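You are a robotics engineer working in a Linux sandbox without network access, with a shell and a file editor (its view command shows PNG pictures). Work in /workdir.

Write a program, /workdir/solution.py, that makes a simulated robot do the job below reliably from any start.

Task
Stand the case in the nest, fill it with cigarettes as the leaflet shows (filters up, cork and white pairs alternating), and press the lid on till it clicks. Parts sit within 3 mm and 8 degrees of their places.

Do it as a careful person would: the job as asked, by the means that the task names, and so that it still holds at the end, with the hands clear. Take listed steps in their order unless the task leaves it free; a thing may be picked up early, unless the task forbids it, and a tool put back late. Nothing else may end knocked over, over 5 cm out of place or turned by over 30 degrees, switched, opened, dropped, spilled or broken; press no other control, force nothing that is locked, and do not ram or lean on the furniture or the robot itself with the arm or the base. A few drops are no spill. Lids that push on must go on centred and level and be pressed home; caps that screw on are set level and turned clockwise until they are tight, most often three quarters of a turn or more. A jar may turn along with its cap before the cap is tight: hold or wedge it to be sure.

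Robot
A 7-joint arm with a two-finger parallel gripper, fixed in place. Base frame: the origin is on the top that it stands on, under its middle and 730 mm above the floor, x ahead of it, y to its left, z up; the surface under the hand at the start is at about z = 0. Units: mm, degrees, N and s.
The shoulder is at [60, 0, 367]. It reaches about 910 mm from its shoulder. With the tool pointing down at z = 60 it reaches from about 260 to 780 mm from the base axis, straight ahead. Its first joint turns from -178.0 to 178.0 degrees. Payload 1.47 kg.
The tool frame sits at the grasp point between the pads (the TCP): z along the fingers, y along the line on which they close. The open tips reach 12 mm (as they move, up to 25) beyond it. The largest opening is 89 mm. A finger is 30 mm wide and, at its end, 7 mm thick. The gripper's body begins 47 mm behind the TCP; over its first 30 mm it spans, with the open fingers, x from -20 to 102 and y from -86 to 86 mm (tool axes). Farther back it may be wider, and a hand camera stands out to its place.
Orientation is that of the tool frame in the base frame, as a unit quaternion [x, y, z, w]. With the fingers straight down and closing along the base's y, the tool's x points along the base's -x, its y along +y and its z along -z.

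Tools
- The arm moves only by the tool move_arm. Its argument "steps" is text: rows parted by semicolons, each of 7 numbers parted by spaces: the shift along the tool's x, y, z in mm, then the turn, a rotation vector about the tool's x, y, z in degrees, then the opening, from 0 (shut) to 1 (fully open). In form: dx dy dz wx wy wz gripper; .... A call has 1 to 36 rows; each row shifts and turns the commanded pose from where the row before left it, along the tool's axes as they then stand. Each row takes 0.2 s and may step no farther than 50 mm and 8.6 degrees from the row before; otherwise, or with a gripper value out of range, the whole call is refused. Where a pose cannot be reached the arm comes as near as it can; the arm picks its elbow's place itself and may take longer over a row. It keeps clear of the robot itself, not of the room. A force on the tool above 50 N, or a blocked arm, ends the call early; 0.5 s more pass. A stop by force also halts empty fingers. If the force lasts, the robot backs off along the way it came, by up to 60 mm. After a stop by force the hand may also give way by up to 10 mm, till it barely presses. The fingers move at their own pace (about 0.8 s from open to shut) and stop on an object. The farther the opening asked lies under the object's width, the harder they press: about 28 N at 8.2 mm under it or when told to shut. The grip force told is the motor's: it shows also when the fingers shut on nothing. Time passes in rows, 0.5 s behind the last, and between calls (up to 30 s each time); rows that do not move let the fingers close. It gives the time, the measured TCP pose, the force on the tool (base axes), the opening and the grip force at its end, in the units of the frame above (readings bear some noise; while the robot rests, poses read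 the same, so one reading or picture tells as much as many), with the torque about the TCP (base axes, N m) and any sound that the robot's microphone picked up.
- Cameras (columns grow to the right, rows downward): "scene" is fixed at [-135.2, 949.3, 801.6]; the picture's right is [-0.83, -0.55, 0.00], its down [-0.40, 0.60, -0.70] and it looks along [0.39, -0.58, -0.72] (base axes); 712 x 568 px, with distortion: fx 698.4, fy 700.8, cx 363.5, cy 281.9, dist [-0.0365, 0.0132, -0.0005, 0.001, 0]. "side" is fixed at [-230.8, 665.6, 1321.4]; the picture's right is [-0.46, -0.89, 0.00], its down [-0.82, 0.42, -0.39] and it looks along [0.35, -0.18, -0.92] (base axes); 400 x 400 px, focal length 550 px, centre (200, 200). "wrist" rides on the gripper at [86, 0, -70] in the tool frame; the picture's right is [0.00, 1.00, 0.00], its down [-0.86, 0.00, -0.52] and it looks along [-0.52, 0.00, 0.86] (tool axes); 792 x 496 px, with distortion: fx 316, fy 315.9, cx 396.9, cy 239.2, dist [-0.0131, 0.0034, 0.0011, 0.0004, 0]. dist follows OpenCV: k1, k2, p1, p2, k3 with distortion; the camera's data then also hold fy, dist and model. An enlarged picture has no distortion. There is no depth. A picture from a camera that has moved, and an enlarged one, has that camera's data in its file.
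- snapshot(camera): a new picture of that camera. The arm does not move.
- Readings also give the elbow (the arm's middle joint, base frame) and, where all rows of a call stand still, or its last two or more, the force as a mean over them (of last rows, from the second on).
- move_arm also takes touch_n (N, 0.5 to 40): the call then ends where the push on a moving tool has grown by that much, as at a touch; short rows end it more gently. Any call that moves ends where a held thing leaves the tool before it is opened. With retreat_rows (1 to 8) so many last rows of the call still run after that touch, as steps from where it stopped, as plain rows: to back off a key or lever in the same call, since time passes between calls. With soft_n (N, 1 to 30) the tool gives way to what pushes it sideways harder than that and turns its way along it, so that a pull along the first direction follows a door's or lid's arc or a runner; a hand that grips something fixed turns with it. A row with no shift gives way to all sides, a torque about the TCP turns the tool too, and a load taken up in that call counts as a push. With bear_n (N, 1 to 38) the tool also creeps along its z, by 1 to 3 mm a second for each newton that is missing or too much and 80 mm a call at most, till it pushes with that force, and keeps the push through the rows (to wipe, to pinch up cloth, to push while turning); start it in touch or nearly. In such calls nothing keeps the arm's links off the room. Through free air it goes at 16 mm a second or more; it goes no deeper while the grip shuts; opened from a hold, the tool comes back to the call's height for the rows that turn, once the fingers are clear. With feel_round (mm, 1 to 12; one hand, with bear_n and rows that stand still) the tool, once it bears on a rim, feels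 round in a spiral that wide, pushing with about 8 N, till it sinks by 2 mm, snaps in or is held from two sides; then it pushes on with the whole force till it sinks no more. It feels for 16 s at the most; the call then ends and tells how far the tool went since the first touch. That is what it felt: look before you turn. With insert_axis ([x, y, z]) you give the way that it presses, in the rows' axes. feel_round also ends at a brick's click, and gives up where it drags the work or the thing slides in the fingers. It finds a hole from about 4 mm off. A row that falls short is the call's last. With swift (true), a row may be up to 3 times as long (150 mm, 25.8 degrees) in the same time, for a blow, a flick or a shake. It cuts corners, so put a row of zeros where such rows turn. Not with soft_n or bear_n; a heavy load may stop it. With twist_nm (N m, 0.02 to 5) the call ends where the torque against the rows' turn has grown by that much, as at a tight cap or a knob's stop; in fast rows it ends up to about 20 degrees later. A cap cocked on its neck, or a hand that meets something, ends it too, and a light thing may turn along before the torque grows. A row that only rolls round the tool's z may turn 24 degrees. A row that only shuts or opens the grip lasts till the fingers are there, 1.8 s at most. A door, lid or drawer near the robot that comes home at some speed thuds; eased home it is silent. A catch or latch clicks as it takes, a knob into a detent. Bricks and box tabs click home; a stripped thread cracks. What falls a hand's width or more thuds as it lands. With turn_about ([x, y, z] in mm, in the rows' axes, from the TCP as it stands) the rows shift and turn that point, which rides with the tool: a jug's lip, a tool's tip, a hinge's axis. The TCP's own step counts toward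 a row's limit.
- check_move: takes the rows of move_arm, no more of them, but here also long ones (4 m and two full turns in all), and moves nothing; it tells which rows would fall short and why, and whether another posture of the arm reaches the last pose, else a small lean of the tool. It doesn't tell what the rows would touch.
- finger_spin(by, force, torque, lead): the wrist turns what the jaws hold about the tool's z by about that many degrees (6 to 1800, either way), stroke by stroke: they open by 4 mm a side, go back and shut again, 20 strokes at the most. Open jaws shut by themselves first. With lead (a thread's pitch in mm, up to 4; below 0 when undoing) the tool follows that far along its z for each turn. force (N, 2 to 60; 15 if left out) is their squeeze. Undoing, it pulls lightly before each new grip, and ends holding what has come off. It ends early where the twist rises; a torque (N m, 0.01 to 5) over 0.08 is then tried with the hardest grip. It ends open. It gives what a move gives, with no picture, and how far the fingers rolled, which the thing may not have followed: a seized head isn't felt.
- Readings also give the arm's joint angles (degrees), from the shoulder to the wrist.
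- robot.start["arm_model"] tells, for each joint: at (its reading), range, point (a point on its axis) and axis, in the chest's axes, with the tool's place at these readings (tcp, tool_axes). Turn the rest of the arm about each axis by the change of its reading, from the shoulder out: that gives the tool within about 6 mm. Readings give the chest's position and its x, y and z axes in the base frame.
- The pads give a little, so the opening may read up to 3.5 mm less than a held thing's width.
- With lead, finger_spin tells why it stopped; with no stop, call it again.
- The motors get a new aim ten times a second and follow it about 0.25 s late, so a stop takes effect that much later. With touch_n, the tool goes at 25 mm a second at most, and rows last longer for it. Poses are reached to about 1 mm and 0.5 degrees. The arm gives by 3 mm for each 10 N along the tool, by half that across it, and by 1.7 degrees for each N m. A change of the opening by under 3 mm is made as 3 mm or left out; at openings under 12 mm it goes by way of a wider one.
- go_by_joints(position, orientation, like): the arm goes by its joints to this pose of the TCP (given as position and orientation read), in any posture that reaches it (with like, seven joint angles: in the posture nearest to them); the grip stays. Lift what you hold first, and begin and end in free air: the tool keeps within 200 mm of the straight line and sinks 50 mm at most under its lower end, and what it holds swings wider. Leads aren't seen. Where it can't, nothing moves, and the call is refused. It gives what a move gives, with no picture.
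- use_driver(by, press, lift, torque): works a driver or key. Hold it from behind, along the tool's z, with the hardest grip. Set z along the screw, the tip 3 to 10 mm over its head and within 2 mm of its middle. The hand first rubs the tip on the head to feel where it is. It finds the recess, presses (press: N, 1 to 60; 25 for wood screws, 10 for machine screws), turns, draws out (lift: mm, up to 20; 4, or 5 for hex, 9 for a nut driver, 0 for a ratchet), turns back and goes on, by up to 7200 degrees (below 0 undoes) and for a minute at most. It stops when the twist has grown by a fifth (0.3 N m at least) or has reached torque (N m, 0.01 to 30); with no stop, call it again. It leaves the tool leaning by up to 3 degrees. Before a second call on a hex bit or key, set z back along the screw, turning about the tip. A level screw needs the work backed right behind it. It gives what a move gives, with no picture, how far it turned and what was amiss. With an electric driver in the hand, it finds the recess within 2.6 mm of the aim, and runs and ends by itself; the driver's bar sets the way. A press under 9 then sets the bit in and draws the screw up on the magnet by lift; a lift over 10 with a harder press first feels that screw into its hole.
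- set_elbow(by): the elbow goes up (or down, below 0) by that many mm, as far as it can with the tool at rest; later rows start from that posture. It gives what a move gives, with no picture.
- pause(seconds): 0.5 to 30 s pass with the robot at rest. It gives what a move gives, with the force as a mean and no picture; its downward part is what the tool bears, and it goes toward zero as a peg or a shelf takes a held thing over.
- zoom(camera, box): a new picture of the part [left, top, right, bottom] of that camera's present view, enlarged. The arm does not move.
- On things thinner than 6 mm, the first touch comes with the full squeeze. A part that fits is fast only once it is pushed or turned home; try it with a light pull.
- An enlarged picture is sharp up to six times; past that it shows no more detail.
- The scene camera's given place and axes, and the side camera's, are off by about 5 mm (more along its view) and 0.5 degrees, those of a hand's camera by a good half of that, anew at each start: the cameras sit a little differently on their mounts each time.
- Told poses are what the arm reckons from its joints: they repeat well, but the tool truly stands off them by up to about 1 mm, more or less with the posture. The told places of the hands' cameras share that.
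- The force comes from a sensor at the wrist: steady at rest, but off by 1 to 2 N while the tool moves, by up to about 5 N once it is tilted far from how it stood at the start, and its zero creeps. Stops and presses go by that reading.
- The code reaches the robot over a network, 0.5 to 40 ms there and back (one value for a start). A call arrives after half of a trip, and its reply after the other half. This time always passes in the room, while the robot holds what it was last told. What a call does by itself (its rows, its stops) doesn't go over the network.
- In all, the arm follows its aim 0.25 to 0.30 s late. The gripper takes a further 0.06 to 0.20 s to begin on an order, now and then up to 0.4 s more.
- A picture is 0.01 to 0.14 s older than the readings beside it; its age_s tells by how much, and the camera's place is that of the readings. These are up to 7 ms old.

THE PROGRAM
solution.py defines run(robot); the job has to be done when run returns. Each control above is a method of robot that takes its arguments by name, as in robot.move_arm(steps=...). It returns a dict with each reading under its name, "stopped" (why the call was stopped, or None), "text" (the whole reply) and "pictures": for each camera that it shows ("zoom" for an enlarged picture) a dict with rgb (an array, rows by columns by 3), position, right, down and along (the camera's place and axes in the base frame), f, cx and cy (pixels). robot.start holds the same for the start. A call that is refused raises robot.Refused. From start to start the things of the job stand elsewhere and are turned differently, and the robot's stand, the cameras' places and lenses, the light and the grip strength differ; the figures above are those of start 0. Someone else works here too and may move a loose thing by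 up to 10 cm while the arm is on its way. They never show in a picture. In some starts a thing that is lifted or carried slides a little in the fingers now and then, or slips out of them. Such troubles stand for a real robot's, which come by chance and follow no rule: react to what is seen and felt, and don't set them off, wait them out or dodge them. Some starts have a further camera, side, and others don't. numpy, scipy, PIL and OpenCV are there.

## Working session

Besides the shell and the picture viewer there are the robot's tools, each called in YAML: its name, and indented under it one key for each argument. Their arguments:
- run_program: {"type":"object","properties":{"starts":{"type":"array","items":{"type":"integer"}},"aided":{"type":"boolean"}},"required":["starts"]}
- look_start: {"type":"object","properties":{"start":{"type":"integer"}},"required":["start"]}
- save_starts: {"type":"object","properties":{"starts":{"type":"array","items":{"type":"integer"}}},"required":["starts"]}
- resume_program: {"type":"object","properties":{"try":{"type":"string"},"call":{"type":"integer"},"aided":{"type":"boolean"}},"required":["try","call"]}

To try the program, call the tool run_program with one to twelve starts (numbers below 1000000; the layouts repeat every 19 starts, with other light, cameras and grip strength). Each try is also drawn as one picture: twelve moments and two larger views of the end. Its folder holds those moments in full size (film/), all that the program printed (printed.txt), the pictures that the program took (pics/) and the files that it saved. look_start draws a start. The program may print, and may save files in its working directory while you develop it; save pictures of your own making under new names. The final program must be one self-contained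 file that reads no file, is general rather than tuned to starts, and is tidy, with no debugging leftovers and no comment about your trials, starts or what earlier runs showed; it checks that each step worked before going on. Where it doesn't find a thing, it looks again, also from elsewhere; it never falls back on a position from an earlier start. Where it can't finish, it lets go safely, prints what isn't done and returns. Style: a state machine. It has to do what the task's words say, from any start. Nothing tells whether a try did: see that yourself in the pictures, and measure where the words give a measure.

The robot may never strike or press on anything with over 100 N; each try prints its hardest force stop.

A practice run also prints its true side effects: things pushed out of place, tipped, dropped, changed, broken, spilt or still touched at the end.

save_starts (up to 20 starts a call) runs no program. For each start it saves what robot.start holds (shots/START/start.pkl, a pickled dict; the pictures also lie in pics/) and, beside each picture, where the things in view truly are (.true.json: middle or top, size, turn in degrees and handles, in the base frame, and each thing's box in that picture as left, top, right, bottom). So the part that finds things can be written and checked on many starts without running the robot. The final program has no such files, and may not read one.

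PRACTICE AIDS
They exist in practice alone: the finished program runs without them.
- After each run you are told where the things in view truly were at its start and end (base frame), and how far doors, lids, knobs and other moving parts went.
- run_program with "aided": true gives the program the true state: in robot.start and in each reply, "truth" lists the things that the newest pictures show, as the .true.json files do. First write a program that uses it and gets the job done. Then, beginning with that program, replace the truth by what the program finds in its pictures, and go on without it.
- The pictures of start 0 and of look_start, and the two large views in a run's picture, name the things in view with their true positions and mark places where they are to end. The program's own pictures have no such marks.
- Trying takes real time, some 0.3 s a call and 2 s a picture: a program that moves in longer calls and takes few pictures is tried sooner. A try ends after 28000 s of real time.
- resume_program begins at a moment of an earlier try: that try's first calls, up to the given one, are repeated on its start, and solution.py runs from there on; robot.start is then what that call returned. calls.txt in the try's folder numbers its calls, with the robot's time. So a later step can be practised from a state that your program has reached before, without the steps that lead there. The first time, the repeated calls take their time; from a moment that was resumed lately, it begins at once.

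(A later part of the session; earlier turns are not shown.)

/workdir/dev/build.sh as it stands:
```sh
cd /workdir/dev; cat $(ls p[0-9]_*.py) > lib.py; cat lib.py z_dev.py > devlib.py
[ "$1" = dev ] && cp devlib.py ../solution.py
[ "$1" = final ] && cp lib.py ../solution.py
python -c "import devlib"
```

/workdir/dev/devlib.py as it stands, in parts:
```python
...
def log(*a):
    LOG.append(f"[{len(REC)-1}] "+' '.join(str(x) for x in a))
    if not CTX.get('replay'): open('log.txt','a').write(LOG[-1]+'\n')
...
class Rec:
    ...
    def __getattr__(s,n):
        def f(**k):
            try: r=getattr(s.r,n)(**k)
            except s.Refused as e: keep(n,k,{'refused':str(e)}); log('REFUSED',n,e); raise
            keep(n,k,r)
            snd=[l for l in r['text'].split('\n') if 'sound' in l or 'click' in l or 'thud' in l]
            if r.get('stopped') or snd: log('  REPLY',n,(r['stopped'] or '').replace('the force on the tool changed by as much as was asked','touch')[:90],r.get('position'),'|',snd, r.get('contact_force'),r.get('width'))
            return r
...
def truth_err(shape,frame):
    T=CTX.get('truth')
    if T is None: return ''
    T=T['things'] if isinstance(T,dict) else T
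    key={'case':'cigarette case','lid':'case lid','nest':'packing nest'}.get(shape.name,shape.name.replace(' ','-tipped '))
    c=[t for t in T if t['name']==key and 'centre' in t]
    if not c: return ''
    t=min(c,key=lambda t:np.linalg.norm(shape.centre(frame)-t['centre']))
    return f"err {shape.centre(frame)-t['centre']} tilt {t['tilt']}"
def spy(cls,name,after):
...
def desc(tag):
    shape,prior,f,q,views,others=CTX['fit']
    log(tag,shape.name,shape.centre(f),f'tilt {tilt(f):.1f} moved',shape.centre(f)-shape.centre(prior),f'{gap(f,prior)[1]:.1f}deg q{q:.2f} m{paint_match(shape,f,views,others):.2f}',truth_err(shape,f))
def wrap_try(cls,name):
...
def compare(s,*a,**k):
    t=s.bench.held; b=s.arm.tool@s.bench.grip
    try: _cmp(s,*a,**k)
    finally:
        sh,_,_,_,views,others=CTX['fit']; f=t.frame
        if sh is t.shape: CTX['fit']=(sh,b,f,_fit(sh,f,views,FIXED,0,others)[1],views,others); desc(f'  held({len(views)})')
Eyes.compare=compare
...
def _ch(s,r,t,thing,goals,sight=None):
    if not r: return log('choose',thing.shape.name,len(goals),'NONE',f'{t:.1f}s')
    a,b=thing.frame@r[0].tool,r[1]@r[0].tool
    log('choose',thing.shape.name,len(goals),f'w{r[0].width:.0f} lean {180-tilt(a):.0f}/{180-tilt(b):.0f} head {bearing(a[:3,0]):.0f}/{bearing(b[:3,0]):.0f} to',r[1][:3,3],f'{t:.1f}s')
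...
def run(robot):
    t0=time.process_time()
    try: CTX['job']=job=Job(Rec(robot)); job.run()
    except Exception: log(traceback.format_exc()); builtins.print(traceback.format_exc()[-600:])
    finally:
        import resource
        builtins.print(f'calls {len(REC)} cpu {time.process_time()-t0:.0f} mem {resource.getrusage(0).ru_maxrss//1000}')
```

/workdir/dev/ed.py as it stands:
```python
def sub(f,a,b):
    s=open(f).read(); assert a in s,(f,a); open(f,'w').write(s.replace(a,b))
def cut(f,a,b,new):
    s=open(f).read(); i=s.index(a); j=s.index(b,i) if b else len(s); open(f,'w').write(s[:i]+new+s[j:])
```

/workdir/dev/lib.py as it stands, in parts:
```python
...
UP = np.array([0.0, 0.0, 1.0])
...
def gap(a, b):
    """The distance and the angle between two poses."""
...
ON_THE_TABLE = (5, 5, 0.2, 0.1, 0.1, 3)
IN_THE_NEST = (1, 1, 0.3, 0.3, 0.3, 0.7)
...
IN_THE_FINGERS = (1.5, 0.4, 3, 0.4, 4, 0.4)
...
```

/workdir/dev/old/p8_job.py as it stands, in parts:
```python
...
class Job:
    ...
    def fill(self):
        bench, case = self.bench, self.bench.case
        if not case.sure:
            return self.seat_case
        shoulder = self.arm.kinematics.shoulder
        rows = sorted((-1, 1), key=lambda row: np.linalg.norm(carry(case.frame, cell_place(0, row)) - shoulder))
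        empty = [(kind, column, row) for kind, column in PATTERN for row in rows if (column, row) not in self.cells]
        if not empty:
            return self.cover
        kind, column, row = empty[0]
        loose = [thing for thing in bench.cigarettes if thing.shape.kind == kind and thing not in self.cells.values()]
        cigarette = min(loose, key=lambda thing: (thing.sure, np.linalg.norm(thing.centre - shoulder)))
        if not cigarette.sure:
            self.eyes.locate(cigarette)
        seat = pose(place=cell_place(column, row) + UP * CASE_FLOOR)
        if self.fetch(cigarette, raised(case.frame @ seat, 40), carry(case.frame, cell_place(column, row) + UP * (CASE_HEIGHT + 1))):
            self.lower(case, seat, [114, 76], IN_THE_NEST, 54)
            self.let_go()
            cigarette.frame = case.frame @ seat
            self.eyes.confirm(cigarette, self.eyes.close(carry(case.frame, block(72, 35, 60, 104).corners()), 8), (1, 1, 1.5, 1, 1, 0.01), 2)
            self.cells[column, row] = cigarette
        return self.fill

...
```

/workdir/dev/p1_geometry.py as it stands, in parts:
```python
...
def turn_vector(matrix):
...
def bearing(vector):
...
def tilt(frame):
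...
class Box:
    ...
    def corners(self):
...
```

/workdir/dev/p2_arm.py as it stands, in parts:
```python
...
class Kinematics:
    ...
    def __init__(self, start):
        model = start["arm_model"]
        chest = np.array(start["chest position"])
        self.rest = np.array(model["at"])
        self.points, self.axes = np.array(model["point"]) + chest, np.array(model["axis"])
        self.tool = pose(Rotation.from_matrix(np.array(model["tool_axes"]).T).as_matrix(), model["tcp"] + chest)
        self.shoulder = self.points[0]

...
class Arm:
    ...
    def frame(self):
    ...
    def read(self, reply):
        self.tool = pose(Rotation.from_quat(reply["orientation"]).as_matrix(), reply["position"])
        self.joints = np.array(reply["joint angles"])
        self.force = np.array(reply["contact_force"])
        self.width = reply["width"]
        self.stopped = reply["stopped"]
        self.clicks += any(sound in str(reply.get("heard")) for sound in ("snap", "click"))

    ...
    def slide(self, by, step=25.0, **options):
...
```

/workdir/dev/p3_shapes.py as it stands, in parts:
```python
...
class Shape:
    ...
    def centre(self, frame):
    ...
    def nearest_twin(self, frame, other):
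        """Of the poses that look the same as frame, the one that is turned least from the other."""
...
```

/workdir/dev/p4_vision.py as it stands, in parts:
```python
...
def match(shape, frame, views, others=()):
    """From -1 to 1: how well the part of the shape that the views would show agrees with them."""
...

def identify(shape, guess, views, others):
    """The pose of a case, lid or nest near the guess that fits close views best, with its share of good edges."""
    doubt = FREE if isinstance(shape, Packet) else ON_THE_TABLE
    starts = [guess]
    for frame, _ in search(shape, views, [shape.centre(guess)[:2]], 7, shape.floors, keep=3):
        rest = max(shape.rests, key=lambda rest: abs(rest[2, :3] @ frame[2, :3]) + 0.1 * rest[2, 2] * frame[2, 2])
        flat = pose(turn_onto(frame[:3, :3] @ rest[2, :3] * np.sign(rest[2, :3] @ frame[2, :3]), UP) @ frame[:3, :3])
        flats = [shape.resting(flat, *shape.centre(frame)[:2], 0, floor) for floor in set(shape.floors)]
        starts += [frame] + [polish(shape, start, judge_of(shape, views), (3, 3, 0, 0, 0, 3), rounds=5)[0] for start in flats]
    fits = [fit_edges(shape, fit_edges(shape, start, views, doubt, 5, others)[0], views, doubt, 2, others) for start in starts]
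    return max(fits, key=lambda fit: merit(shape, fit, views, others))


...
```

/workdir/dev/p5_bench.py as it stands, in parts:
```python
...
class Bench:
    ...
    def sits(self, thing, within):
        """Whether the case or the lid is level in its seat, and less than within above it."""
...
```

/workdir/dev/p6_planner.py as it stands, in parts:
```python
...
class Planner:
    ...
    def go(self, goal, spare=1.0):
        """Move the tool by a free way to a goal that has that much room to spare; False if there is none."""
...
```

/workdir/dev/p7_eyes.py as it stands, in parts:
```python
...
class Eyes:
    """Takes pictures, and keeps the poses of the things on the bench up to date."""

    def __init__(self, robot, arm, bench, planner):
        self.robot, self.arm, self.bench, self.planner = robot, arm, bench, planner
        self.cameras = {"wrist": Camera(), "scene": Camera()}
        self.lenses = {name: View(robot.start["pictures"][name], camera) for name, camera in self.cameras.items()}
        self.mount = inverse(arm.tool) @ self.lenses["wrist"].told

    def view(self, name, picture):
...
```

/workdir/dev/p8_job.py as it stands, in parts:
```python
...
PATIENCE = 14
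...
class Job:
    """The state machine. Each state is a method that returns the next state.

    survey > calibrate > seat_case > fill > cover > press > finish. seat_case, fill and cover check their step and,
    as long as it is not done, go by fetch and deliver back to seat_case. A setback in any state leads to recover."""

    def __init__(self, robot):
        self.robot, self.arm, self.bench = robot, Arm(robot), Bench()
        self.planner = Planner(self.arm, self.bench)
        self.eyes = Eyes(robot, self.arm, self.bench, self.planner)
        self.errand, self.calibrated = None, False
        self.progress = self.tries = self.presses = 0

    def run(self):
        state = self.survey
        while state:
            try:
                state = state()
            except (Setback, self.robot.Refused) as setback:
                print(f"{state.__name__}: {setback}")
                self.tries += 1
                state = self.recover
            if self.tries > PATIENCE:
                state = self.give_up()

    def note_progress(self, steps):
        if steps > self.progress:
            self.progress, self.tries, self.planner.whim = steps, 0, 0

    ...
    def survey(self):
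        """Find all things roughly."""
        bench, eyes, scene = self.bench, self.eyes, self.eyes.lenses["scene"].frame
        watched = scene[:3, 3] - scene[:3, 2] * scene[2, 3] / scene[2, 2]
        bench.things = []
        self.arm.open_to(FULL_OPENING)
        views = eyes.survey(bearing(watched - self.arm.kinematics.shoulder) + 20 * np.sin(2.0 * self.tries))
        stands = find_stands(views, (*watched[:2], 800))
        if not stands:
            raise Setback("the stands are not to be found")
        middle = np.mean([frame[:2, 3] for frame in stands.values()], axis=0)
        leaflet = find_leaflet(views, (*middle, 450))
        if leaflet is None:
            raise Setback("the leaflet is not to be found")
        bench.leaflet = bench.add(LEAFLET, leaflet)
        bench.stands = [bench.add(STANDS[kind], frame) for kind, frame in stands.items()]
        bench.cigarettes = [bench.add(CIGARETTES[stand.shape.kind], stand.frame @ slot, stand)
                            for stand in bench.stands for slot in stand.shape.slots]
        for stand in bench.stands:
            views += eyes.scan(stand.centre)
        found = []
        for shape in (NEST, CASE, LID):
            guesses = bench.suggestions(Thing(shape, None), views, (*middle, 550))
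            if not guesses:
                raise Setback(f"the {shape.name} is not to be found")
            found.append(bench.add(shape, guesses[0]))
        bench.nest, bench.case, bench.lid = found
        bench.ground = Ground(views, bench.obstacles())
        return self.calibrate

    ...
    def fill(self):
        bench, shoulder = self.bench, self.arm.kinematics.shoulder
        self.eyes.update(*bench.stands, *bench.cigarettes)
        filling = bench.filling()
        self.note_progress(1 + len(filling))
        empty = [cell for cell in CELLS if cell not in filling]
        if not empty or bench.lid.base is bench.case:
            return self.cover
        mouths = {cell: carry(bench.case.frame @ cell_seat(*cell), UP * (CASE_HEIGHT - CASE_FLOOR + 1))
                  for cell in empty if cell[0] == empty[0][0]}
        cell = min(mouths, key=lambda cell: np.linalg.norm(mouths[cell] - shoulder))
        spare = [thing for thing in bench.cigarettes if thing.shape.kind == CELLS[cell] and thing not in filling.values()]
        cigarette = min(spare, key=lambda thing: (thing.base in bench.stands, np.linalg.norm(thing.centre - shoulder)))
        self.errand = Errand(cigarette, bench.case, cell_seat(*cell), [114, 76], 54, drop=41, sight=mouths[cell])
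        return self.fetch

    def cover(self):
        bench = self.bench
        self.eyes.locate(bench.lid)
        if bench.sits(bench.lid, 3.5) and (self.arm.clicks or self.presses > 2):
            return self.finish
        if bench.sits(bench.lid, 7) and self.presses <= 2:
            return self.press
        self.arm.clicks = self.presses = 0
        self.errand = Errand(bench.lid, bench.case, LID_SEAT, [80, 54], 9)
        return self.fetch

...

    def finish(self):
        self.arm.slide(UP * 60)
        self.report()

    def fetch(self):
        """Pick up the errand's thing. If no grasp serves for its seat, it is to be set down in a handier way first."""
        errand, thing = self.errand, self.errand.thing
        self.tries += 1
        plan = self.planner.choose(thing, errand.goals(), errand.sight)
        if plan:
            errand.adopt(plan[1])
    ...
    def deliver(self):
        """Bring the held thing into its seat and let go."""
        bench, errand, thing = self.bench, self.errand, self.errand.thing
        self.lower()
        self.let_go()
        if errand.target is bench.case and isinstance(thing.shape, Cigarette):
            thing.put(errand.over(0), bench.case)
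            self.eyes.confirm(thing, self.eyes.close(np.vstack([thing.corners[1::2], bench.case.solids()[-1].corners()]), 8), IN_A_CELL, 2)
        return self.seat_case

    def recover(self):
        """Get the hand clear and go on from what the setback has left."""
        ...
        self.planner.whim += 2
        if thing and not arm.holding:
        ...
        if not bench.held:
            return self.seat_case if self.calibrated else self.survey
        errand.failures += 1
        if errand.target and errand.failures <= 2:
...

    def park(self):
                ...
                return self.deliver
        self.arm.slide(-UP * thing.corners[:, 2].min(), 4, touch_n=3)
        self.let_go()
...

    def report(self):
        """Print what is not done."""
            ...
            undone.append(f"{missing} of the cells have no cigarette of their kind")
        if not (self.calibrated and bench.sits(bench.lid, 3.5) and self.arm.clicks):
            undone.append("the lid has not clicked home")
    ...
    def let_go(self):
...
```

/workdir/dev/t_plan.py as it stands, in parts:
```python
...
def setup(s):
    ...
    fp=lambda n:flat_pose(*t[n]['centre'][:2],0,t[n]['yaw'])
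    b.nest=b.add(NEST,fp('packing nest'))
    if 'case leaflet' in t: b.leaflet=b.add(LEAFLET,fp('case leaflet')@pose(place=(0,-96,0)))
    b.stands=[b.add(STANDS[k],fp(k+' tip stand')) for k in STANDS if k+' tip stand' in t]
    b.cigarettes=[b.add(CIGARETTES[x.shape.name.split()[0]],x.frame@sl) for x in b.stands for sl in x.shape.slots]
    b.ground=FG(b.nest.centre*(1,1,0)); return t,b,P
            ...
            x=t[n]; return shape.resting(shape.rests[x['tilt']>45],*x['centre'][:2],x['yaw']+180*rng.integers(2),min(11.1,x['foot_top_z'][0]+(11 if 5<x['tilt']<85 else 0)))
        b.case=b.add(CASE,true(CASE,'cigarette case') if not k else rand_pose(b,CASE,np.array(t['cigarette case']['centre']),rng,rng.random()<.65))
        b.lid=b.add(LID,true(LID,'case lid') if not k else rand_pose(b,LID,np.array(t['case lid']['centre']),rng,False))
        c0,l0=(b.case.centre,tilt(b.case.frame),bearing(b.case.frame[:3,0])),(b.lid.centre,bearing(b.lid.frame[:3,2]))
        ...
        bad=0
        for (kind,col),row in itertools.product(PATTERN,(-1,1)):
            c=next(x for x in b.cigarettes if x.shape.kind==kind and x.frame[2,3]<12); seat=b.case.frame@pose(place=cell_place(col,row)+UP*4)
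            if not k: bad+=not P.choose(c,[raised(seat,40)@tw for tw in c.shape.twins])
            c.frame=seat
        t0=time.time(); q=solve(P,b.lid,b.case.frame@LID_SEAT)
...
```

```bash
cd /workdir/dev; cat > /tmp/e.py <<'EOF'
from ed import sub,cut
cut('p8_job.py','''    survey > calibrate''','''    def __init__(self, robot):
        self.robot, self.arm''','''    The main line is survey, calibrate, seat_case, fill, cover, press, finish. seat_case, fill and cover check
    their step; as long as it is not done they go by fetch, deliver and carry_on. A setback leads to recover."""

''')
cut('p8_job.py','''    def run(self):''','''    def note_progress''','''    def run(self):
        state = self.survey
        while state and self.tries < 2 * PATIENCE:
            try:
                state = state()
            except (Setback, self.robot.Refused) as setback:
                print(f"{state.__name__}: {setback}")
                self.tries += 1
                state = self.recover
        self.report()

''')
sub('p8_job.py','if not empty or bench.lid.base is bench.case:','if not empty:')
sub('p8_job.py','if bench.sits(bench.lid, 3.5) and (self.arm','if bench.sits(bench.lid, 5) and (self.arm')
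sub('p8_job.py','bench.sits(bench.lid, 3.5) and self.arm.clicks','bench.sits(bench.lid, 5) and self.arm.clicks')
sub('p8_job.py','''    def finish(self):
        self.arm.slide(UP * 60)
        self.report()
''','''    def finish(self):
        """Get the hand well clear."""
        self.arm.slide(UP * max(0, 300 - self.arm.tool[2, 3]))

    def carry_on(self):
        """With empty fingers: go through the steps from the first, unless too many tries have failed."""
        if self.tries > PATIENCE:
            return self.finish
        return self.seat_case if self.calibrated else self.survey
''')
sub('p8_job.py','''IN_A_CELL, 2)
        return self.seat_case''','''IN_A_CELL, 2)
        return self.carry_on''')
sub('p8_job.py','''            return self.seat_case if self.calibrated else self.survey
        errand.failures''','''            return self.carry_on
        errand.failures''')
cut('p8_job.py','''        self.arm.slide(-UP * thing.corners[:, 2].min(), 4, touch_n=3)''','''    def report''','''        return self.put_down

    def put_down(self):
        """Lower the held thing where it is till it touches, and let go."""
        self.arm.slide(-UP * self.bench.held.corners[:, 2].min(), 4, touch_n=3)
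        self.let_go()
        return self.carry_on

''')
EOF
PYTHONPATH=. python /tmp/e.py
cat > z_dev.py <<'EOF'


# ================= DEV ONLY
import pickle, time, builtins, traceback
np.set_printoptions(linewidth=200,precision=1,suppress=True)
LOG=[]; REC=[]; CTX={}
def log(*a):
    LOG.append(f"[{len(REC)-1}] "+' '.join(str(x) for x in a))
    if not CTX.get('replay'): open('log.txt','a').write(LOG[-1]+'\n')
def keep(n,k,r):
    REC.append(n)
    if 'truth' in r: CTX['truth']=r['truth']
    if not CTX.get('replay'):
        with open('rec.pkl','ab') as f: pickle.dump((n,k,{**r,'pictures':{a:{**p,'rgb':cv2.imencode('.png',p['rgb'])[1]} for a,p in (r.get('pictures') or {}).items()}}),f)
class Rec:
    def __init__(s,robot): s.r=robot; s.start=robot.start; s.Refused=robot.Refused; keep('start',{},robot.start)
    def __getattr__(s,n):
        def f(**k):
            try: r=getattr(s.r,n)(**k)
            except s.Refused as e: keep(n,k,{'refused':str(e)}); log('REFUSED',n,e); raise
            keep(n,k,r)
            if r.get('stopped') or r.get('heard'): log('  REPLY',n,(r['stopped'] or '').replace('the force on the tool changed by as much as was asked','touch').split('; the commanded')[0][:160],r.get('position'),'|',r.get('heard'), r.get('contact_force'),r.get('width'))
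            return r
        return f
def truth_err(shape,frame):
    T=CTX.get('truth')
    if T is None: return ''
    T=T['things'] if isinstance(T,dict) else T
    key={'case':'cigarette case','lid':'case lid','nest':'packing nest'}.get(shape.name,shape.name.replace(' stand',' tip stand').replace(' cig','-tipped cig'))
    c=[t for t in T if t['name']==key and 'centre' in t]
    if not c: return ''
    t=min(c,key=lambda t:np.linalg.norm(shape.centre(frame)-t['centre']))
    return f"err {shape.centre(frame)-t['centre']} tilt {t['tilt']}"
def spy(cls,name,after):
    old=getattr(cls,name)
    def f(self,*a,**k):
        t0=time.process_time(); r=old(self,*a,**k); after(self,r,time.process_time()-t0,*a,**k); return r
    f.__name__=name; setattr(cls,name,f)
def desc(tag,shape,prior,fit,views,others):
    f,q=fit
    log(tag,shape.name,shape.centre(f),f'tilt {tilt(f):.1f} moved',shape.centre(f)-shape.centre(prior),f'{gap(shape.nearest_twin(f,prior),prior)[1]:.1f}deg q{q:.2f} m{match(shape,f,views,others):.2f}',truth_err(shape,f))
def snap(tag,*a):
    if CTX.get('replay'): CTX.setdefault('fits',[]).append((len(REC)-1,tag,*a))
_refine=refine
def refine(shape,frame,views,doubt,hunt,others,about=None):
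    r=_refine(shape,frame,views,doubt,hunt,others,about)
    tag={IN_THE_FINGERS:f'  held({len(views)})',IN_A_CELL:'incell',IN_THE_RACK:'racked',IN_THE_NEST:'  target',ON_THE_TABLE:'  target',JUST_SEEN:'confirm'}.get(doubt)
    if tag: desc(tag,shape,frame,r,views,others); snap(tag,shape,frame,views,doubt,hunt,others,about,r)
    return r
_ident=identify
def identify(shape,guess,views,others):
    r=_ident(shape,guess,views,others); desc('identify',shape,guess,r,views,others); snap('identify',shape,guess,views,others,r); return r
_ids=identify_stick
def identify_stick(shape,guess,views,others):
    r=_ids(shape,guess,views,others); desc('idstick',shape,guess,r,views,others); snap('idstick',shape,guess,views,others,r); return r
_idst=identify_stand
def identify_stand(shape,guess,slots,views):
    r=_idst(shape,guess,slots,views); desc('idstand',shape,guess,(r,0),views,()); return r
_fit=fit_edges
def fit_edges(shape,frame,views,doubt,hunt,others=(),about=None,camera=None):
    r=_fit(shape,frame,views,doubt,hunt,others,about,camera)
    if camera and len(views)>2: desc('calib',shape,frame,r,views,others); snap('calib',shape,frame,views,r); log('  cam',camera.offset[:3,3],np.round(turn_vector(camera.offset[:3,:3])*10))
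    return r
def _ch(s,r,t,thing,goals,sight=None):
    if not r: return log('choose',thing.shape.name,len(goals),'NONE',f'{t:.1f}s')
    a,b=thing.frame@r[0].tool,r[1]@r[0].held
    log('choose',thing.shape.name,len(goals),f'w{r[0].width:.0f}/{r[0].opening:.0f} skew {gap(r[0].tool,r[0].held)[1]:.0f} lean {180-tilt(a):.0f}/{180-tilt(b):.0f} head {bearing(a[:3,0]):.0f}/{bearing(b[:3,0]):.0f} to',r[1][:3,3],f'{t:.1f}s')
spy(Planner,'choose',_ch)
spy(Bench,'suggestions',lambda s,r,t,thing,v,a:log('suggest',thing.shape.name,*[thing.shape.centre(f).round() for f in r[:4]],f'{t:.1f}s',truth_err(thing.shape,r[0]) if r else ''))
spy(Arm,'grip',lambda s,r,t,*a:log('grip',r,s.width))
spy(Job,'lower',lambda s,r,t,*a,**k:log('lowered',s.bench.held.shape.name,s.bench.held.frame[:3,3],s.arm.force))
def print(*a): builtins.print(*a); log('PRINT',*a)
def run(robot):
    t0=time.process_time()
    try: CTX['job']=job=Job(Rec(robot)); job.run()
    except Exception: log(traceback.format_exc()); builtins.print(traceback.format_exc()[-600:])
    finally:
        import resource
        builtins.print(f'calls {len(REC)} cpu {time.process_time()-t0:.0f} mem {resource.getrusage(0).ru_maxrss//1000}')
EOF
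sh build.sh dev
sed -i 's/b.cigarettes=\[b.add(CIGARETTES\[x.shape.name.split()\[0\]\],x.frame@sl)/b.cigarettes=[b.add(CIGARETTES[x.shape.kind],x.frame@sl,x)/; s/for (kind,col),row in itertools.product(PATTERN,(-1,1)):/for (col,row),kind in CELLS.items():/; s/pose(place=cell_place(col,row)+UP\*4)/cell_seat(col,row)/; s/c.frame=seat/c.put(seat,b.case)/; s/raised(seat,40)/raised(seat,41)/' t_plan.py
(python t_plan.py 0 10 2 > /tmp/a.txt 2>&1 &) ; python t_plan.py 10 19 2 > /tmp/b.txt 2>&1; sleep 20; cat /tmp/a.txt /tmp/b.txt
```

```text
0 11 11 11
1 11 11 11
2 11 12 12
3 11 12 11
4 11 11 21
5 21 11 11
6 11 11 21
7 11 32 11
8 21 32 12
10 12 12 21
11 11 11 11
12 21 11 11
13 11 12 11
14 12 11 11
15 12 21 11
16 11 11 11
17 12 11 12
18 13 33 21
[(('c', 1), 22), (('c', 2), 4), (('c', 3), 1), (('l', 1), 18), (('l', 2), 7), (('l', 3), 2)]
```

run_program:
  starts: [20,22,24,26,29,33,37,27]
  aided: true

```text
start 20: the program ran to its end; ended at 447 s after 285 calls; force stops 0; side effects: none; picture: runs/016_start20/film.png
truly, at the start (base frame, mm): packing nest middle [235.0, 339.0, 18.0], turned 83.0 degrees; cigarette case middle [269.0, 160.0, 47.0], turned -79.0 degrees; cork-tipped cigarette middle [218.0, 614.0, 61.0], turned 93.0 degrees; cork-tipped cigarette middle [220.0, 559.0, 61.0], turned 93.0 degrees; cork-tipped cigarette middle [223.0, 504.0, 61.0], turned 93.0 degrees; cork-tipped cigarette middle [298.0, 618.0, 61.0], turned 93.0 degrees; cork-tipped cigarette middle [300.0, 563.0, 61.0], turned 93.0 degrees; cork-tipped cigarette middle [303.0, 508.0, 61.0], turned 93.0 degrees; white-tipped cigarette middle [355.0, 131.0, 61.0], turned 75.0 degrees; white-tipped cigarette middle [342.0, 83.0, 61.0], turned 75.0 degrees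; white-tipped cigarette middle [330.0, 35.0, 61.0], turned 75.0 degrees; white-tipped cigarette middle [317.0, -14.0, 61.0], turned 75.0 degrees; case lid middle [390.0, 0.0, 24.0], turned -49.0 degrees; cork tip stand middle [260.0, 561.0, 23.0], turned -87.0 degrees; muslin middle [263.0, 790.0, 22.0], its own corners [[270.0, 826.0, 1.0], [364.0, 822.0, 20.0], [199.0, 790.0, 42.0], [129.0, 806.0, 5.0]], 20% lying open
truly, at the end (base frame, mm): packing nest middle [235.0, 339.0, 18.0], turned 83.0 degrees; cigarette case middle [235.0, 339.0, 50.0], turned -96.0 degrees; cork-tipped cigarette middle [226.0, 316.0, 68.0], turned 84.0 degrees; cork-tipped cigarette middle [228.0, 340.0, 68.0], turned 84.0 degrees; cork-tipped cigarette middle [232.0, 366.0, 68.0], turned 84.0 degrees; cork-tipped cigarette middle [239.0, 314.0, 68.0], turned 84.0 degrees; cork-tipped cigarette middle [241.0, 339.0, 68.0], turned 98.0 degrees; cork-tipped cigarette middle [244.0, 363.0, 68.0], turned 99.0 degrees; white-tipped cigarette middle [242.0, 352.0, 68.0], turned 129.0 degrees; white-tipped cigarette middle [230.0, 353.0, 68.0], turned 129.0 degrees; case lid middle [235.0, 339.0, 98.0], turned -96.0 degrees; cork tip stand middle [262.0, 560.0, 23.0], turned -88.0 degrees; case leaflet middle [563.0, 319.0, 133.0], turned -89.0 degrees; white tip stand middle [297.0, 69.0, 23.0], turned -105.0 degrees
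Done: the case is filled and shut.
calls 286 cpu 71 mem 250

start 22: the program ran to its end; ended at 248 s after 140 calls; force stops 0; side effects: none; picture: runs/016_start22/film.png
truly, at the start (base frame, mm): packing nest middle [225.0, 371.0, 18.0], turned 95.0 degrees; cigarette case middle [308.0, 724.0, 47.0], turned 3.0 degrees; cork-tipped cigarette middle [325.0, 120.0, 61.0], turned -90.0 degrees; cork-tipped cigarette middle [325.0, 175.0, 61.0], turned -90.0 degrees; cork-tipped cigarette middle [325.0, 230.0, 61.0], turned -90.0 degrees; cork-tipped cigarette middle [245.0, 120.0, 61.0], turned -90.0 degrees; cork-tipped cigarette middle [245.0, 175.0, 61.0], turned -90.0 degrees; cork-tipped cigarette middle [245.0, 230.0, 61.0], turned -90.0 degrees; white-tipped cigarette middle [249.0, 576.0, 61.0], turned -88.0 degrees; white-tipped cigarette middle [247.0, 626.0, 61.0], turned -88.0 degrees; white-tipped cigarette middle [245.0, 676.0, 61.0], turned -88.0 degrees; white-tipped cigarette middle [243.0, 726.0, 61.0], turned -88.0 degrees; case lid middle [382.0, 612.0, 25.0], turned 79.0 degrees; case leaflet middle [10.0, 442.0, 133.0], turned 96.0 degrees
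truly, at the end (base frame, mm): packing nest middle [225.0, 371.0, 18.0], turned 95.0 degrees; cigarette case middle [308.0, 724.0, 47.0], turned 3.0 degrees; cork-tipped cigarette middle [325.0, 120.0, 61.0], turned -90.0 degrees; cork-tipped cigarette middle [325.0, 175.0, 61.0], turned -90.0 degrees; cork-tipped cigarette middle [325.0, 230.0, 61.0], turned -90.0 degrees; cork-tipped cigarette middle [245.0, 120.0, 61.0], turned -90.0 degrees; cork-tipped cigarette middle [245.0, 175.0, 61.0], turned -90.0 degrees; cork-tipped cigarette middle [245.0, 230.0, 61.0], turned -90.0 degrees; white-tipped cigarette middle [251.0, 578.0, 61.0], turned -98.0 degrees; white-tipped cigarette middle [246.0, 626.0, 61.0], turned -101.0 degrees; white-tipped cigarette middle [245.0, 676.0, 61.0], turned -88.0 degrees; white-tipped cigarette middle [243.0, 726.0, 61.0], turned -88.0 degrees; case lid middle [383.0, 612.0, 25.0], turned 80.0 degrees; case leaflet middle [204.0, 474.0, 95.0], turned 104.0 degrees
survey: the stands are not to be found
survey: the stands are not to be found
survey: the stands are not to be found
survey: the stands are not to be found
survey: the stands are not to be found
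survey: the stands are not to be found
survey: the leaflet is not to be found
survey: the stands are not to be found
survey: the stands are not to be found
survey: the leaflet is not to be found
survey: the stands are not to be found
survey: the stands are not to be found
survey: the leaflet is not to be found
survey: the stands are not to be found
survey: the stands are not to be found
Not done: the case is not in the nest; 10 of the cells have no cigarette of their kind; the lid has not clicked home
calls 141 cpu 105 mem 203

start 24: the program ran to its end; ended at 507 s after 333 calls; force stops 0; side effects: none; picture: runs/016_start24/film.png
truly, at the start (base frame, mm): packing nest middle [504.0, 165.0, 18.0], turned -13.0 degrees; cigarette case middle [365.0, -145.0, 18.0], turned 17.0 degrees; cork-tipped cigarette middle [672.0, 413.0, 61.0], turned 42.0 degrees; cork-tipped cigarette middle [631.0, 377.0, 61.0], turned 42.0 degrees; cork-tipped cigarette middle [590.0, 340.0, 61.0], turned 42.0 degrees; cork-tipped cigarette middle [725.0, 353.0, 61.0], turned 42.0 degrees; cork-tipped cigarette middle [684.0, 317.0, 61.0], turned 42.0 degrees; cork-tipped cigarette middle [643.0, 281.0, 61.0], turned 42.0 degrees; white-tipped cigarette middle [424.0, 41.0, 61.0], turned 38.0 degrees; white-tipped cigarette middle [384.0, 11.0, 61.0], turned 38.0 degrees; white-tipped cigarette middle [345.0, -20.0, 61.0], turned 38.0 degrees; white-tipped cigarette middle [305.0, -50.0, 61.0], turned 38.0 degrees; case lid middle [344.0, 54.0, 29.0], turned -107.0 degrees; white tip stand middle [340.0, 27.0, 23.0], turned -142.0 degrees; case leaflet middle [701.0, -5.0, 133.0], turned -136.0 degrees; filter flannel middle [228.0, -231.0, 20.0],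 its own corners [[216.0, -227.0, 1.0], [112.0, -239.0, 10.0], [132.0, -261.0, 41.0], [358.0, -275.0, 1.0]], 26% lying open
truly, at the end (base frame, mm): packing nest middle [504.0, 165.0, 18.0], turned -13.0 degrees; cigarette case middle [504.0, 165.0, 50.0], turned -13.0 degrees; cork-tipped cigarette middle [526.0, 154.0, 68.0], turned 18.0 degrees; cork-tipped cigarette middle [502.0, 159.0, 68.0], turned 32.0 degrees; cork-tipped cigarette middle [477.0, 165.0, 68.0], turned 32.0 degrees; cork-tipped cigarette middle [530.0, 167.0, 68.0], turned 31.0 degrees; cork-tipped cigarette middle [505.0, 172.0, 68.0], turned 33.0 degrees; cork-tipped cigarette middle [480.0, 177.0, 68.0], turned 32.0 degrees; white-tipped cigarette middle [517.0, 169.0, 68.0], turned 49.0 degrees; white-tipped cigarette middle [515.0, 157.0, 68.0], turned 47.0 degrees; white-tipped cigarette middle [494.0, 174.0, 68.0], turned 62.0 degrees; white-tipped cigarette middle [490.0, 162.0, 68.0], turned 62.0 degrees; case lid middle [477.0, -253.0, 24.0], turned 19.0 degrees; filter flannel middle [228.0, -232.0, 20.0], its own corners [[216.0, -227.0, 1.0], [112.0, -239.0, 10.0], [132.0, -261.0, 41.0], [358.0, -275.0, 1.0]], 26% lying open; white tip stand middle [340.0, 27.0, 23.0], turned -142.0 degrees; case leaflet middle [701.0, -5.0, 133.0], turned -136.0 degrees
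fetch: there is no free way
fetch: there is no free way
fetch: there is no free way
fetch: there is no free way
fetch: there is no free way
deliver: the lid cannot be made out in the fingers
deliver: the lid cannot be made out in the fingers
deliver: the lid cannot be made out in the fingers
deliver: the lid cannot be made out in the fingers
deliver: the lid cannot be made out in the fingers
Not done: the lid has not clicked home
calls 334 cpu 85 mem 249

start 26: the program ran to its end; ended at 602 s after 361 calls; force stops 0; side effects: none; picture: runs/016_start26/film.png
truly, at the start (base frame, mm): packing nest middle [269.0, 354.0, 18.0], turned -39.0 degrees; cigarette case middle [217.0, 72.0, 47.0], turned -155.0 degrees; cork-tipped cigarette middle [231.0, 621.0, 61.0], turned 86.0 degrees; cork-tipped cigarette middle [228.0, 566.0, 61.0], turned 86.0 degrees; cork-tipped cigarette middle [224.0, 511.0, 61.0], turned 86.0 degrees; cork-tipped cigarette middle [311.0, 615.0, 61.0], turned 86.0 degrees; cork-tipped cigarette middle [307.0, 560.0, 61.0], turned 86.0 degrees; cork-tipped cigarette middle [304.0, 505.0, 61.0], turned 86.0 degrees; white-tipped cigarette middle [328.0, 166.0, 61.0], turned 82.0 degrees; white-tipped cigarette middle [320.0, 117.0, 61.0], turned 82.0 degrees; white-tipped cigarette middle [313.0, 67.0, 61.0], turned 82.0 degrees; white-tipped cigarette middle [306.0, 18.0, 61.0], turned 82.0 degrees; case lid middle [376.0, 36.0, 24.0], turned -47.0 degrees; case leaflet middle [549.0, 255.0, 133.0], turned -92.0 degrees; white tip stand middle [277.0, 98.0, 23.0], turned -98.0 degrees; cork tip stand middle [267.0, 563.0, 23.0], turned -94.0 degrees
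truly, at the end (base frame, mm): packing nest middle [269.0, 354.0, 18.0], turned -39.0 degrees; cigarette case middle [-11.0, 344.0, 18.0], turned -166.0 degrees; cork-tipped cigarette middle [-31.0, 319.0, 10.0], turned -165.0 degrees; cork-tipped cigarette middle [0.0, 296.0, 9.0], turned 0.0 degrees; cork-tipped cigarette middle [126.0, 216.0, 4.0], turned 146.0 degrees; cork-tipped cigarette middle [-29.0, 315.0, 23.0], turned 15.0 degrees; cork-tipped cigarette middle [2.0, 284.0, 21.0], turned -164.0 degrees; cork-tipped cigarette middle [52.0, 177.0, 4.0], turned -31.0 degrees; white-tipped cigarette middle [-9.0, 278.0, 21.0], turned -159.0 degrees; white-tipped cigarette middle [-16.0, 314.0, 10.0], turned -165.0 degrees; white-tipped cigarette middle [14.0, 301.0, 22.0], turned -164.0 degrees; white-tipped cigarette middle [12.0, 306.0, 10.0], turned -165.0 degrees; case lid middle [59.0, 479.0, 24.0], turned 0.0 degrees
deliver: there is no free way
deliver: the case is not where it was seen
fetch: there is no free way
fetch: there is no free way
fetch: there is no free way
fetch: there is no free way
fetch: there is no free way
fetch: there is no free way
Not done: the case is not in the nest; the lid has not clicked home
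calls 362 cpu 130 mem 246

start 29: the program ran to its end; ended at 1168 s after 717 calls; force stops 0; side effects: none; picture: runs/016_start29/film.png
truly, at the start (base frame, mm): packing nest middle [521.0, 146.0, 18.0], turned 45.0 degrees; cigarette case middle [432.0, -18.0, 36.0], turned 47.0 degrees; cork-tipped cigarette middle [658.0, 394.0, 61.0], turned 38.0 degrees; cork-tipped cigarette middle [614.0, 360.0, 61.0], turned 38.0 degrees; cork-tipped cigarette middle [571.0, 327.0, 61.0], turned 38.0 degrees; cork-tipped cigarette middle [707.0, 331.0, 61.0], turned 38.0 degrees; cork-tipped cigarette middle [663.0, 297.0, 61.0], turned 38.0 degrees; cork-tipped cigarette middle [620.0, 263.0, 61.0], turned 38.0 degrees; white-tipped cigarette middle [406.0, 45.0, 61.0], turned 41.0 degrees; white-tipped cigarette middle [369.0, 12.0, 61.0], turned 41.0 degrees; white-tipped cigarette middle [331.0, -21.0, 61.0], turned 41.0 degrees; white-tipped cigarette middle [294.0, -54.0, 61.0], turned 41.0 degrees; case lid middle [314.0, 141.0, 26.0], turned 130.0 degrees; cork tip stand middle [639.0, 329.0, 23.0], turned -142.0 degrees; white tip stand middle [324.0, 25.0, 23.0], turned -139.0 degrees
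truly, at the end (base frame, mm): packing nest middle [521.0, 146.0, 18.0], turned 45.0 degrees; cigarette case middle [447.0, -278.0, 36.0], turned -63.0 degrees; cork-tipped cigarette middle [442.0, -253.0, 54.0], turned -77.0 degrees; cork-tipped cigarette middle [453.0, -275.0, 54.0], turned -78.0 degrees; cork-tipped cigarette middle [465.0, -297.0, 54.0], turned -78.0 degrees; cork-tipped cigarette middle [431.0, -259.0, 54.0], turned -78.0 degrees; cork-tipped cigarette middle [442.0, -281.0, 54.0], turned -138.0 degrees; cork-tipped cigarette middle [453.0, -302.0, 54.0], turned -73.0 degrees; white-tipped cigarette middle [436.0, -270.0, 54.0], turned -16.0 degrees; white-tipped cigarette middle [448.0, -264.0, 54.0], turned -47.0 degrees; white-tipped cigarette middle [448.0, -292.0, 54.0], turned -18.0 degrees; white-tipped cigarette middle [459.0, -286.0, 54.0], turned -77.0 degrees; case lid middle [310.0, 400.0, 24.0], turned 150.0 degrees; filter flannel middle [228.0, -231.0, 20.0], its own corners [[216.0, -227.0, 1.0], [112.0, -239.0, 10.0], [132.0, -261.0, 41.0], [358.0, -275.0, 1.0]], 26% lying open; white tip stand middle [324.0, 25.0, 23.0], turned -139.0 degrees
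calibrate: the lid is not to be found
deliver: the case is not where it was seen
recover: the case is not to be found
deliver: the case is not where it was seen
deliver: the lid cannot be lined up
deliver: the case is not where it was seen
deliver: the case does not go in
deliver: the case does not go in
seat_case: the case is not to be found
deliver: the case is not where it was seen
seat_case: the case is not to be found
Not done: the case is not in the nest; the lid has not clicked home
calls 718 cpu 271 mem 262

start 33: the program ran to its end; ended at 276 s after 141 calls; force stops 0; side effects: none; picture: runs/016_start33/film.png
truly, at the start (base frame, mm): packing nest middle [315.0, 407.0, 18.0], turned 54.0 degrees; cigarette case middle [372.0, 188.0, 43.0], turned 161.0 degrees; cork-tipped cigarette middle [225.0, 730.0, 61.0], turned 90.0 degrees; cork-tipped cigarette middle [225.0, 675.0, 61.0], turned 90.0 degrees; cork-tipped cigarette middle [225.0, 620.0, 61.0], turned 90.0 degrees; cork-tipped cigarette middle [305.0, 730.0, 61.0], turned 90.0 degrees; cork-tipped cigarette middle [305.0, 675.0, 61.0], turned 90.0 degrees; cork-tipped cigarette middle [305.0, 620.0, 61.0], turned 90.0 degrees; white-tipped cigarette middle [305.0, 275.0, 61.0], turned 90.0 degrees; white-tipped cigarette middle [305.0, 225.0, 61.0], turned 90.0 degrees; white-tipped cigarette middle [305.0, 175.0, 61.0], turned 90.0 degrees; white-tipped cigarette middle [305.0, 125.0, 61.0], turned 90.0 degrees; case lid middle [240.0, 252.0, 29.0], turned 149.0 degrees; white tip stand middle [265.0, 200.0, 23.0], turned -90.0 degrees; case leaflet middle [559.0, 463.0, 133.0], turned -92.0 degrees; cork tip stand middle [265.0, 675.0, 23.0], turned -90.0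 degrees
truly, at the end (base frame, mm): packing nest middle [315.0, 407.0, 18.0], turned 54.0 degrees; cigarette case middle [315.0, 407.0, 50.0], turned -126.0 degrees; cork-tipped cigarette middle [225.0, 730.0, 61.0], turned 90.0 degrees; cork-tipped cigarette middle [225.0, 675.0, 61.0], turned 90.0 degrees; cork-tipped cigarette middle [336.0, 423.0, 68.0], turned 69.0 degrees; cork-tipped cigarette middle [305.0, 730.0, 61.0], turned 90.0 degrees; cork-tipped cigarette middle [305.0, 675.0, 61.0], turned 90.0 degrees; cork-tipped cigarette middle [383.0, 491.0, 4.0], turned 89.0 degrees; white-tipped cigarette middle [305.0, 275.0, 61.0], turned 90.0 degrees; white-tipped cigarette middle [305.0, 225.0, 61.0], turned 90.0 degrees; white-tipped cigarette middle [305.0, 175.0, 61.0], turned 90.0 degrees; white-tipped cigarette middle [305.0, 125.0, 61.0], turned 90.0 degrees; case lid middle [240.0, 252.0, 29.0], turned 149.0 degrees; case leaflet middle [559.0, 463.0, 133.0], turned -92.0 degrees; cork tip stand middle [265.0, 675.0, 23.0], turned -90.0 degrees; white tip stand middle [265.0, 200.0, 23.0], turned -90.0 degrees
deliver: the thing slipped out of the fingers
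fetch: the cork cigarette cannot be taken
fetch: the cork cigarette cannot be taken
fetch: the cork cigarette cannot be taken
fetch: the cork cigarette cannot be taken
fetch: the cork cigarette cannot be taken
fetch: the cork cigarette cannot be taken
fetch: the cork cigarette cannot be taken
Not done: 9 of the cells have no cigarette of their kind; the lid has not clicked home
calls 142 cpu 60 mem 250

start 37: the program ran to its end; ended at 489 s after 316 calls; force stops 0; side effects: none; picture: runs/016_start37/film.png
truly, at the start (base frame, mm): packing nest middle [336.0, 385.0, 18.0], turned 115.0 degrees; cigarette case middle [169.0, 716.0, 42.0], turned 161.0 degrees; cork-tipped cigarette middle [325.0, 120.0, 61.0], turned -90.0 degrees; cork-tipped cigarette middle [325.0, 175.0, 61.0], turned -90.0 degrees; cork-tipped cigarette middle [325.0, 230.0, 61.0], turned -90.0 degrees; cork-tipped cigarette middle [245.0, 120.0, 61.0], turned -90.0 degrees; cork-tipped cigarette middle [245.0, 175.0, 61.0], turned -90.0 degrees; cork-tipped cigarette middle [245.0, 230.0, 61.0], turned -90.0 degrees; white-tipped cigarette middle [244.0, 602.0, 61.0], turned -91.0 degrees; white-tipped cigarette middle [245.0, 652.0, 61.0], turned -91.0 degrees; white-tipped cigarette middle [245.0, 702.0, 61.0], turned -91.0 degrees; white-tipped cigarette middle [245.0, 752.0, 61.0], turned -91.0 degrees; case lid middle [385.0, 699.0, 25.0], turned -136.0 degrees; cork tip stand middle [285.0, 175.0, 23.0], turned 90.0 degrees; case leaflet middle [21.0, 521.0, 133.0], turned 90.0 degrees; white tip stand middle [285.0, 677.0, 23.0], turned 89.0 degrees
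truly, at the end (base frame, mm): packing nest middle [336.0, 385.0, 18.0], turned 115.0 degrees; cigarette case middle [336.0, 385.0, 50.0], turned 115.0 degrees; cork-tipped cigarette middle [330.0, 383.0, 68.0], turned -63.0 degrees; cork-tipped cigarette middle [341.0, 360.0, 68.0], turned -64.0 degrees; cork-tipped cigarette middle [352.0, 366.0, 68.0], turned -79.0 degrees; cork-tipped cigarette middle [318.0, 405.0, 68.0], turned -42.0 degrees; cork-tipped cigarette middle [330.0, 411.0, 68.0], turned -80.0 degrees; cork-tipped cigarette middle [341.0, 388.0, 68.0], turned -80.0 degrees; white-tipped cigarette middle [325.0, 394.0, 68.0], turned -112.0 degrees; white-tipped cigarette middle [336.0, 400.0, 68.0], turned -110.0 degrees; white-tipped cigarette middle [335.0, 371.0, 68.0], turned -112.0 degrees; white-tipped cigarette middle [346.0, 377.0, 68.0], turned -112.0 degrees; case lid middle [336.0, 385.0, 98.0], turned -65.0 degrees; cork tip stand middle [285.0, 174.0, 23.0], turned 90.0 degrees; case leaflet middle [21.0, 521.0, 133.0], turned 90.0 degrees; white tip stand middle [285.0, 676.0, 23.0], turned 90.0 degrees
Done: the case is filled and shut.
calls 317 cpu 74 mem 247

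start 27: the program ran to its end; ended at 650 s after 410 calls; force stops 0; side effects: none; picture: runs/016_start27/film.png
truly, at the start (base frame, mm): packing nest middle [484.0, 139.0, 18.0], turned -62.0 degrees; cigarette case middle [485.0, -108.0, 18.0], turned 72.0 degrees; cork-tipped cigarette middle [673.0, 348.0, 61.0], turned 44.0 degrees; cork-tipped cigarette middle [633.0, 310.0, 61.0], turned 44.0 degrees; cork-tipped cigarette middle [593.0, 272.0, 61.0], turned 44.0 degrees; cork-tipped cigarette middle [728.0, 291.0, 61.0], turned 44.0 degrees; cork-tipped cigarette middle [689.0, 253.0, 61.0], turned 44.0 degrees; cork-tipped cigarette middle [649.0, 215.0, 61.0], turned 44.0 degrees; white-tipped cigarette middle [406.0, -37.0, 61.0], turned 48.0 degrees; white-tipped cigarette middle [372.0, -74.0, 61.0], turned 48.0 degrees; white-tipped cigarette middle [339.0, -111.0, 61.0], turned 48.0 degrees; white-tipped cigarette middle [305.0, -148.0, 61.0], turned 48.0 degrees; case lid middle [392.0, 30.0, 27.0], turned -102.0 degrees; white tip stand middle [326.0, -66.0, 23.0], turned -132.0 degrees; case leaflet middle [734.0, -43.0, 133.0], turned -135.0 degrees; filter flannel middle [228.0, -302.0, 20.0], its own corners [[216.0, -297.0, 1.0], [112.0, -309.0, 10.0], [132.0, -331.0, 41.0], [358.0, -346.0, 1.0]], 26% lying open
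truly, at the end (base frame, mm): packing nest middle [484.0, 139.0, 18.0], turned -62.0 degrees; cigarette case middle [483.0, 139.0, 50.0], turned 118.0 degrees; cork-tipped cigarette middle [465.0, 158.0, 68.0], turned 43.0 degrees; cork-tipped cigarette middle [477.0, 136.0, 68.0], turned 28.0 degrees; cork-tipped cigarette middle [488.0, 114.0, 68.0], turned -9.0 degrees; cork-tipped cigarette middle [477.0, 164.0, 68.0], turned 42.0 degrees; cork-tipped cigarette middle [488.0, 142.0, 68.0], turned 41.0 degrees; cork-tipped cigarette middle [500.0, 120.0, 68.0], turned 26.0 degrees; white-tipped cigarette middle [482.0, 152.0, 68.0], turned 73.0 degrees; white-tipped cigarette middle [472.0, 147.0, 68.0], turned 73.0 degrees; white-tipped cigarette middle [494.0, 131.0, 68.0], turned 88.0 degrees; white-tipped cigarette middle [483.0, 125.0, 68.0], turned 88.0 degrees; case lid middle [483.0, 139.0, 98.0], turned -62.0 degrees; case leaflet middle [734.0, -43.0, 133.0], turned -135.0 degrees; white tip stand middle [326.0, -66.0, 23.0], turned -132.0 degrees; cork tip stand middle [661.0, 282.0, 23.0], turned -136.0 degrees
deliver: the nest is not where it was seen
recover: the thing slipped out of the fingers
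fetch: the thing slipped out of the fingers
deliver: the lid cannot be made out in the fingers
deliver: the lid cannot be made out in the fingers
deliver: the lid cannot be made out in the fingers
deliver: the lid cannot be made out in the fingers
deliver: the lid cannot be made out in the fingers
Done: the case is filled and shut.
calls 411 cpu 99 mem 248
```

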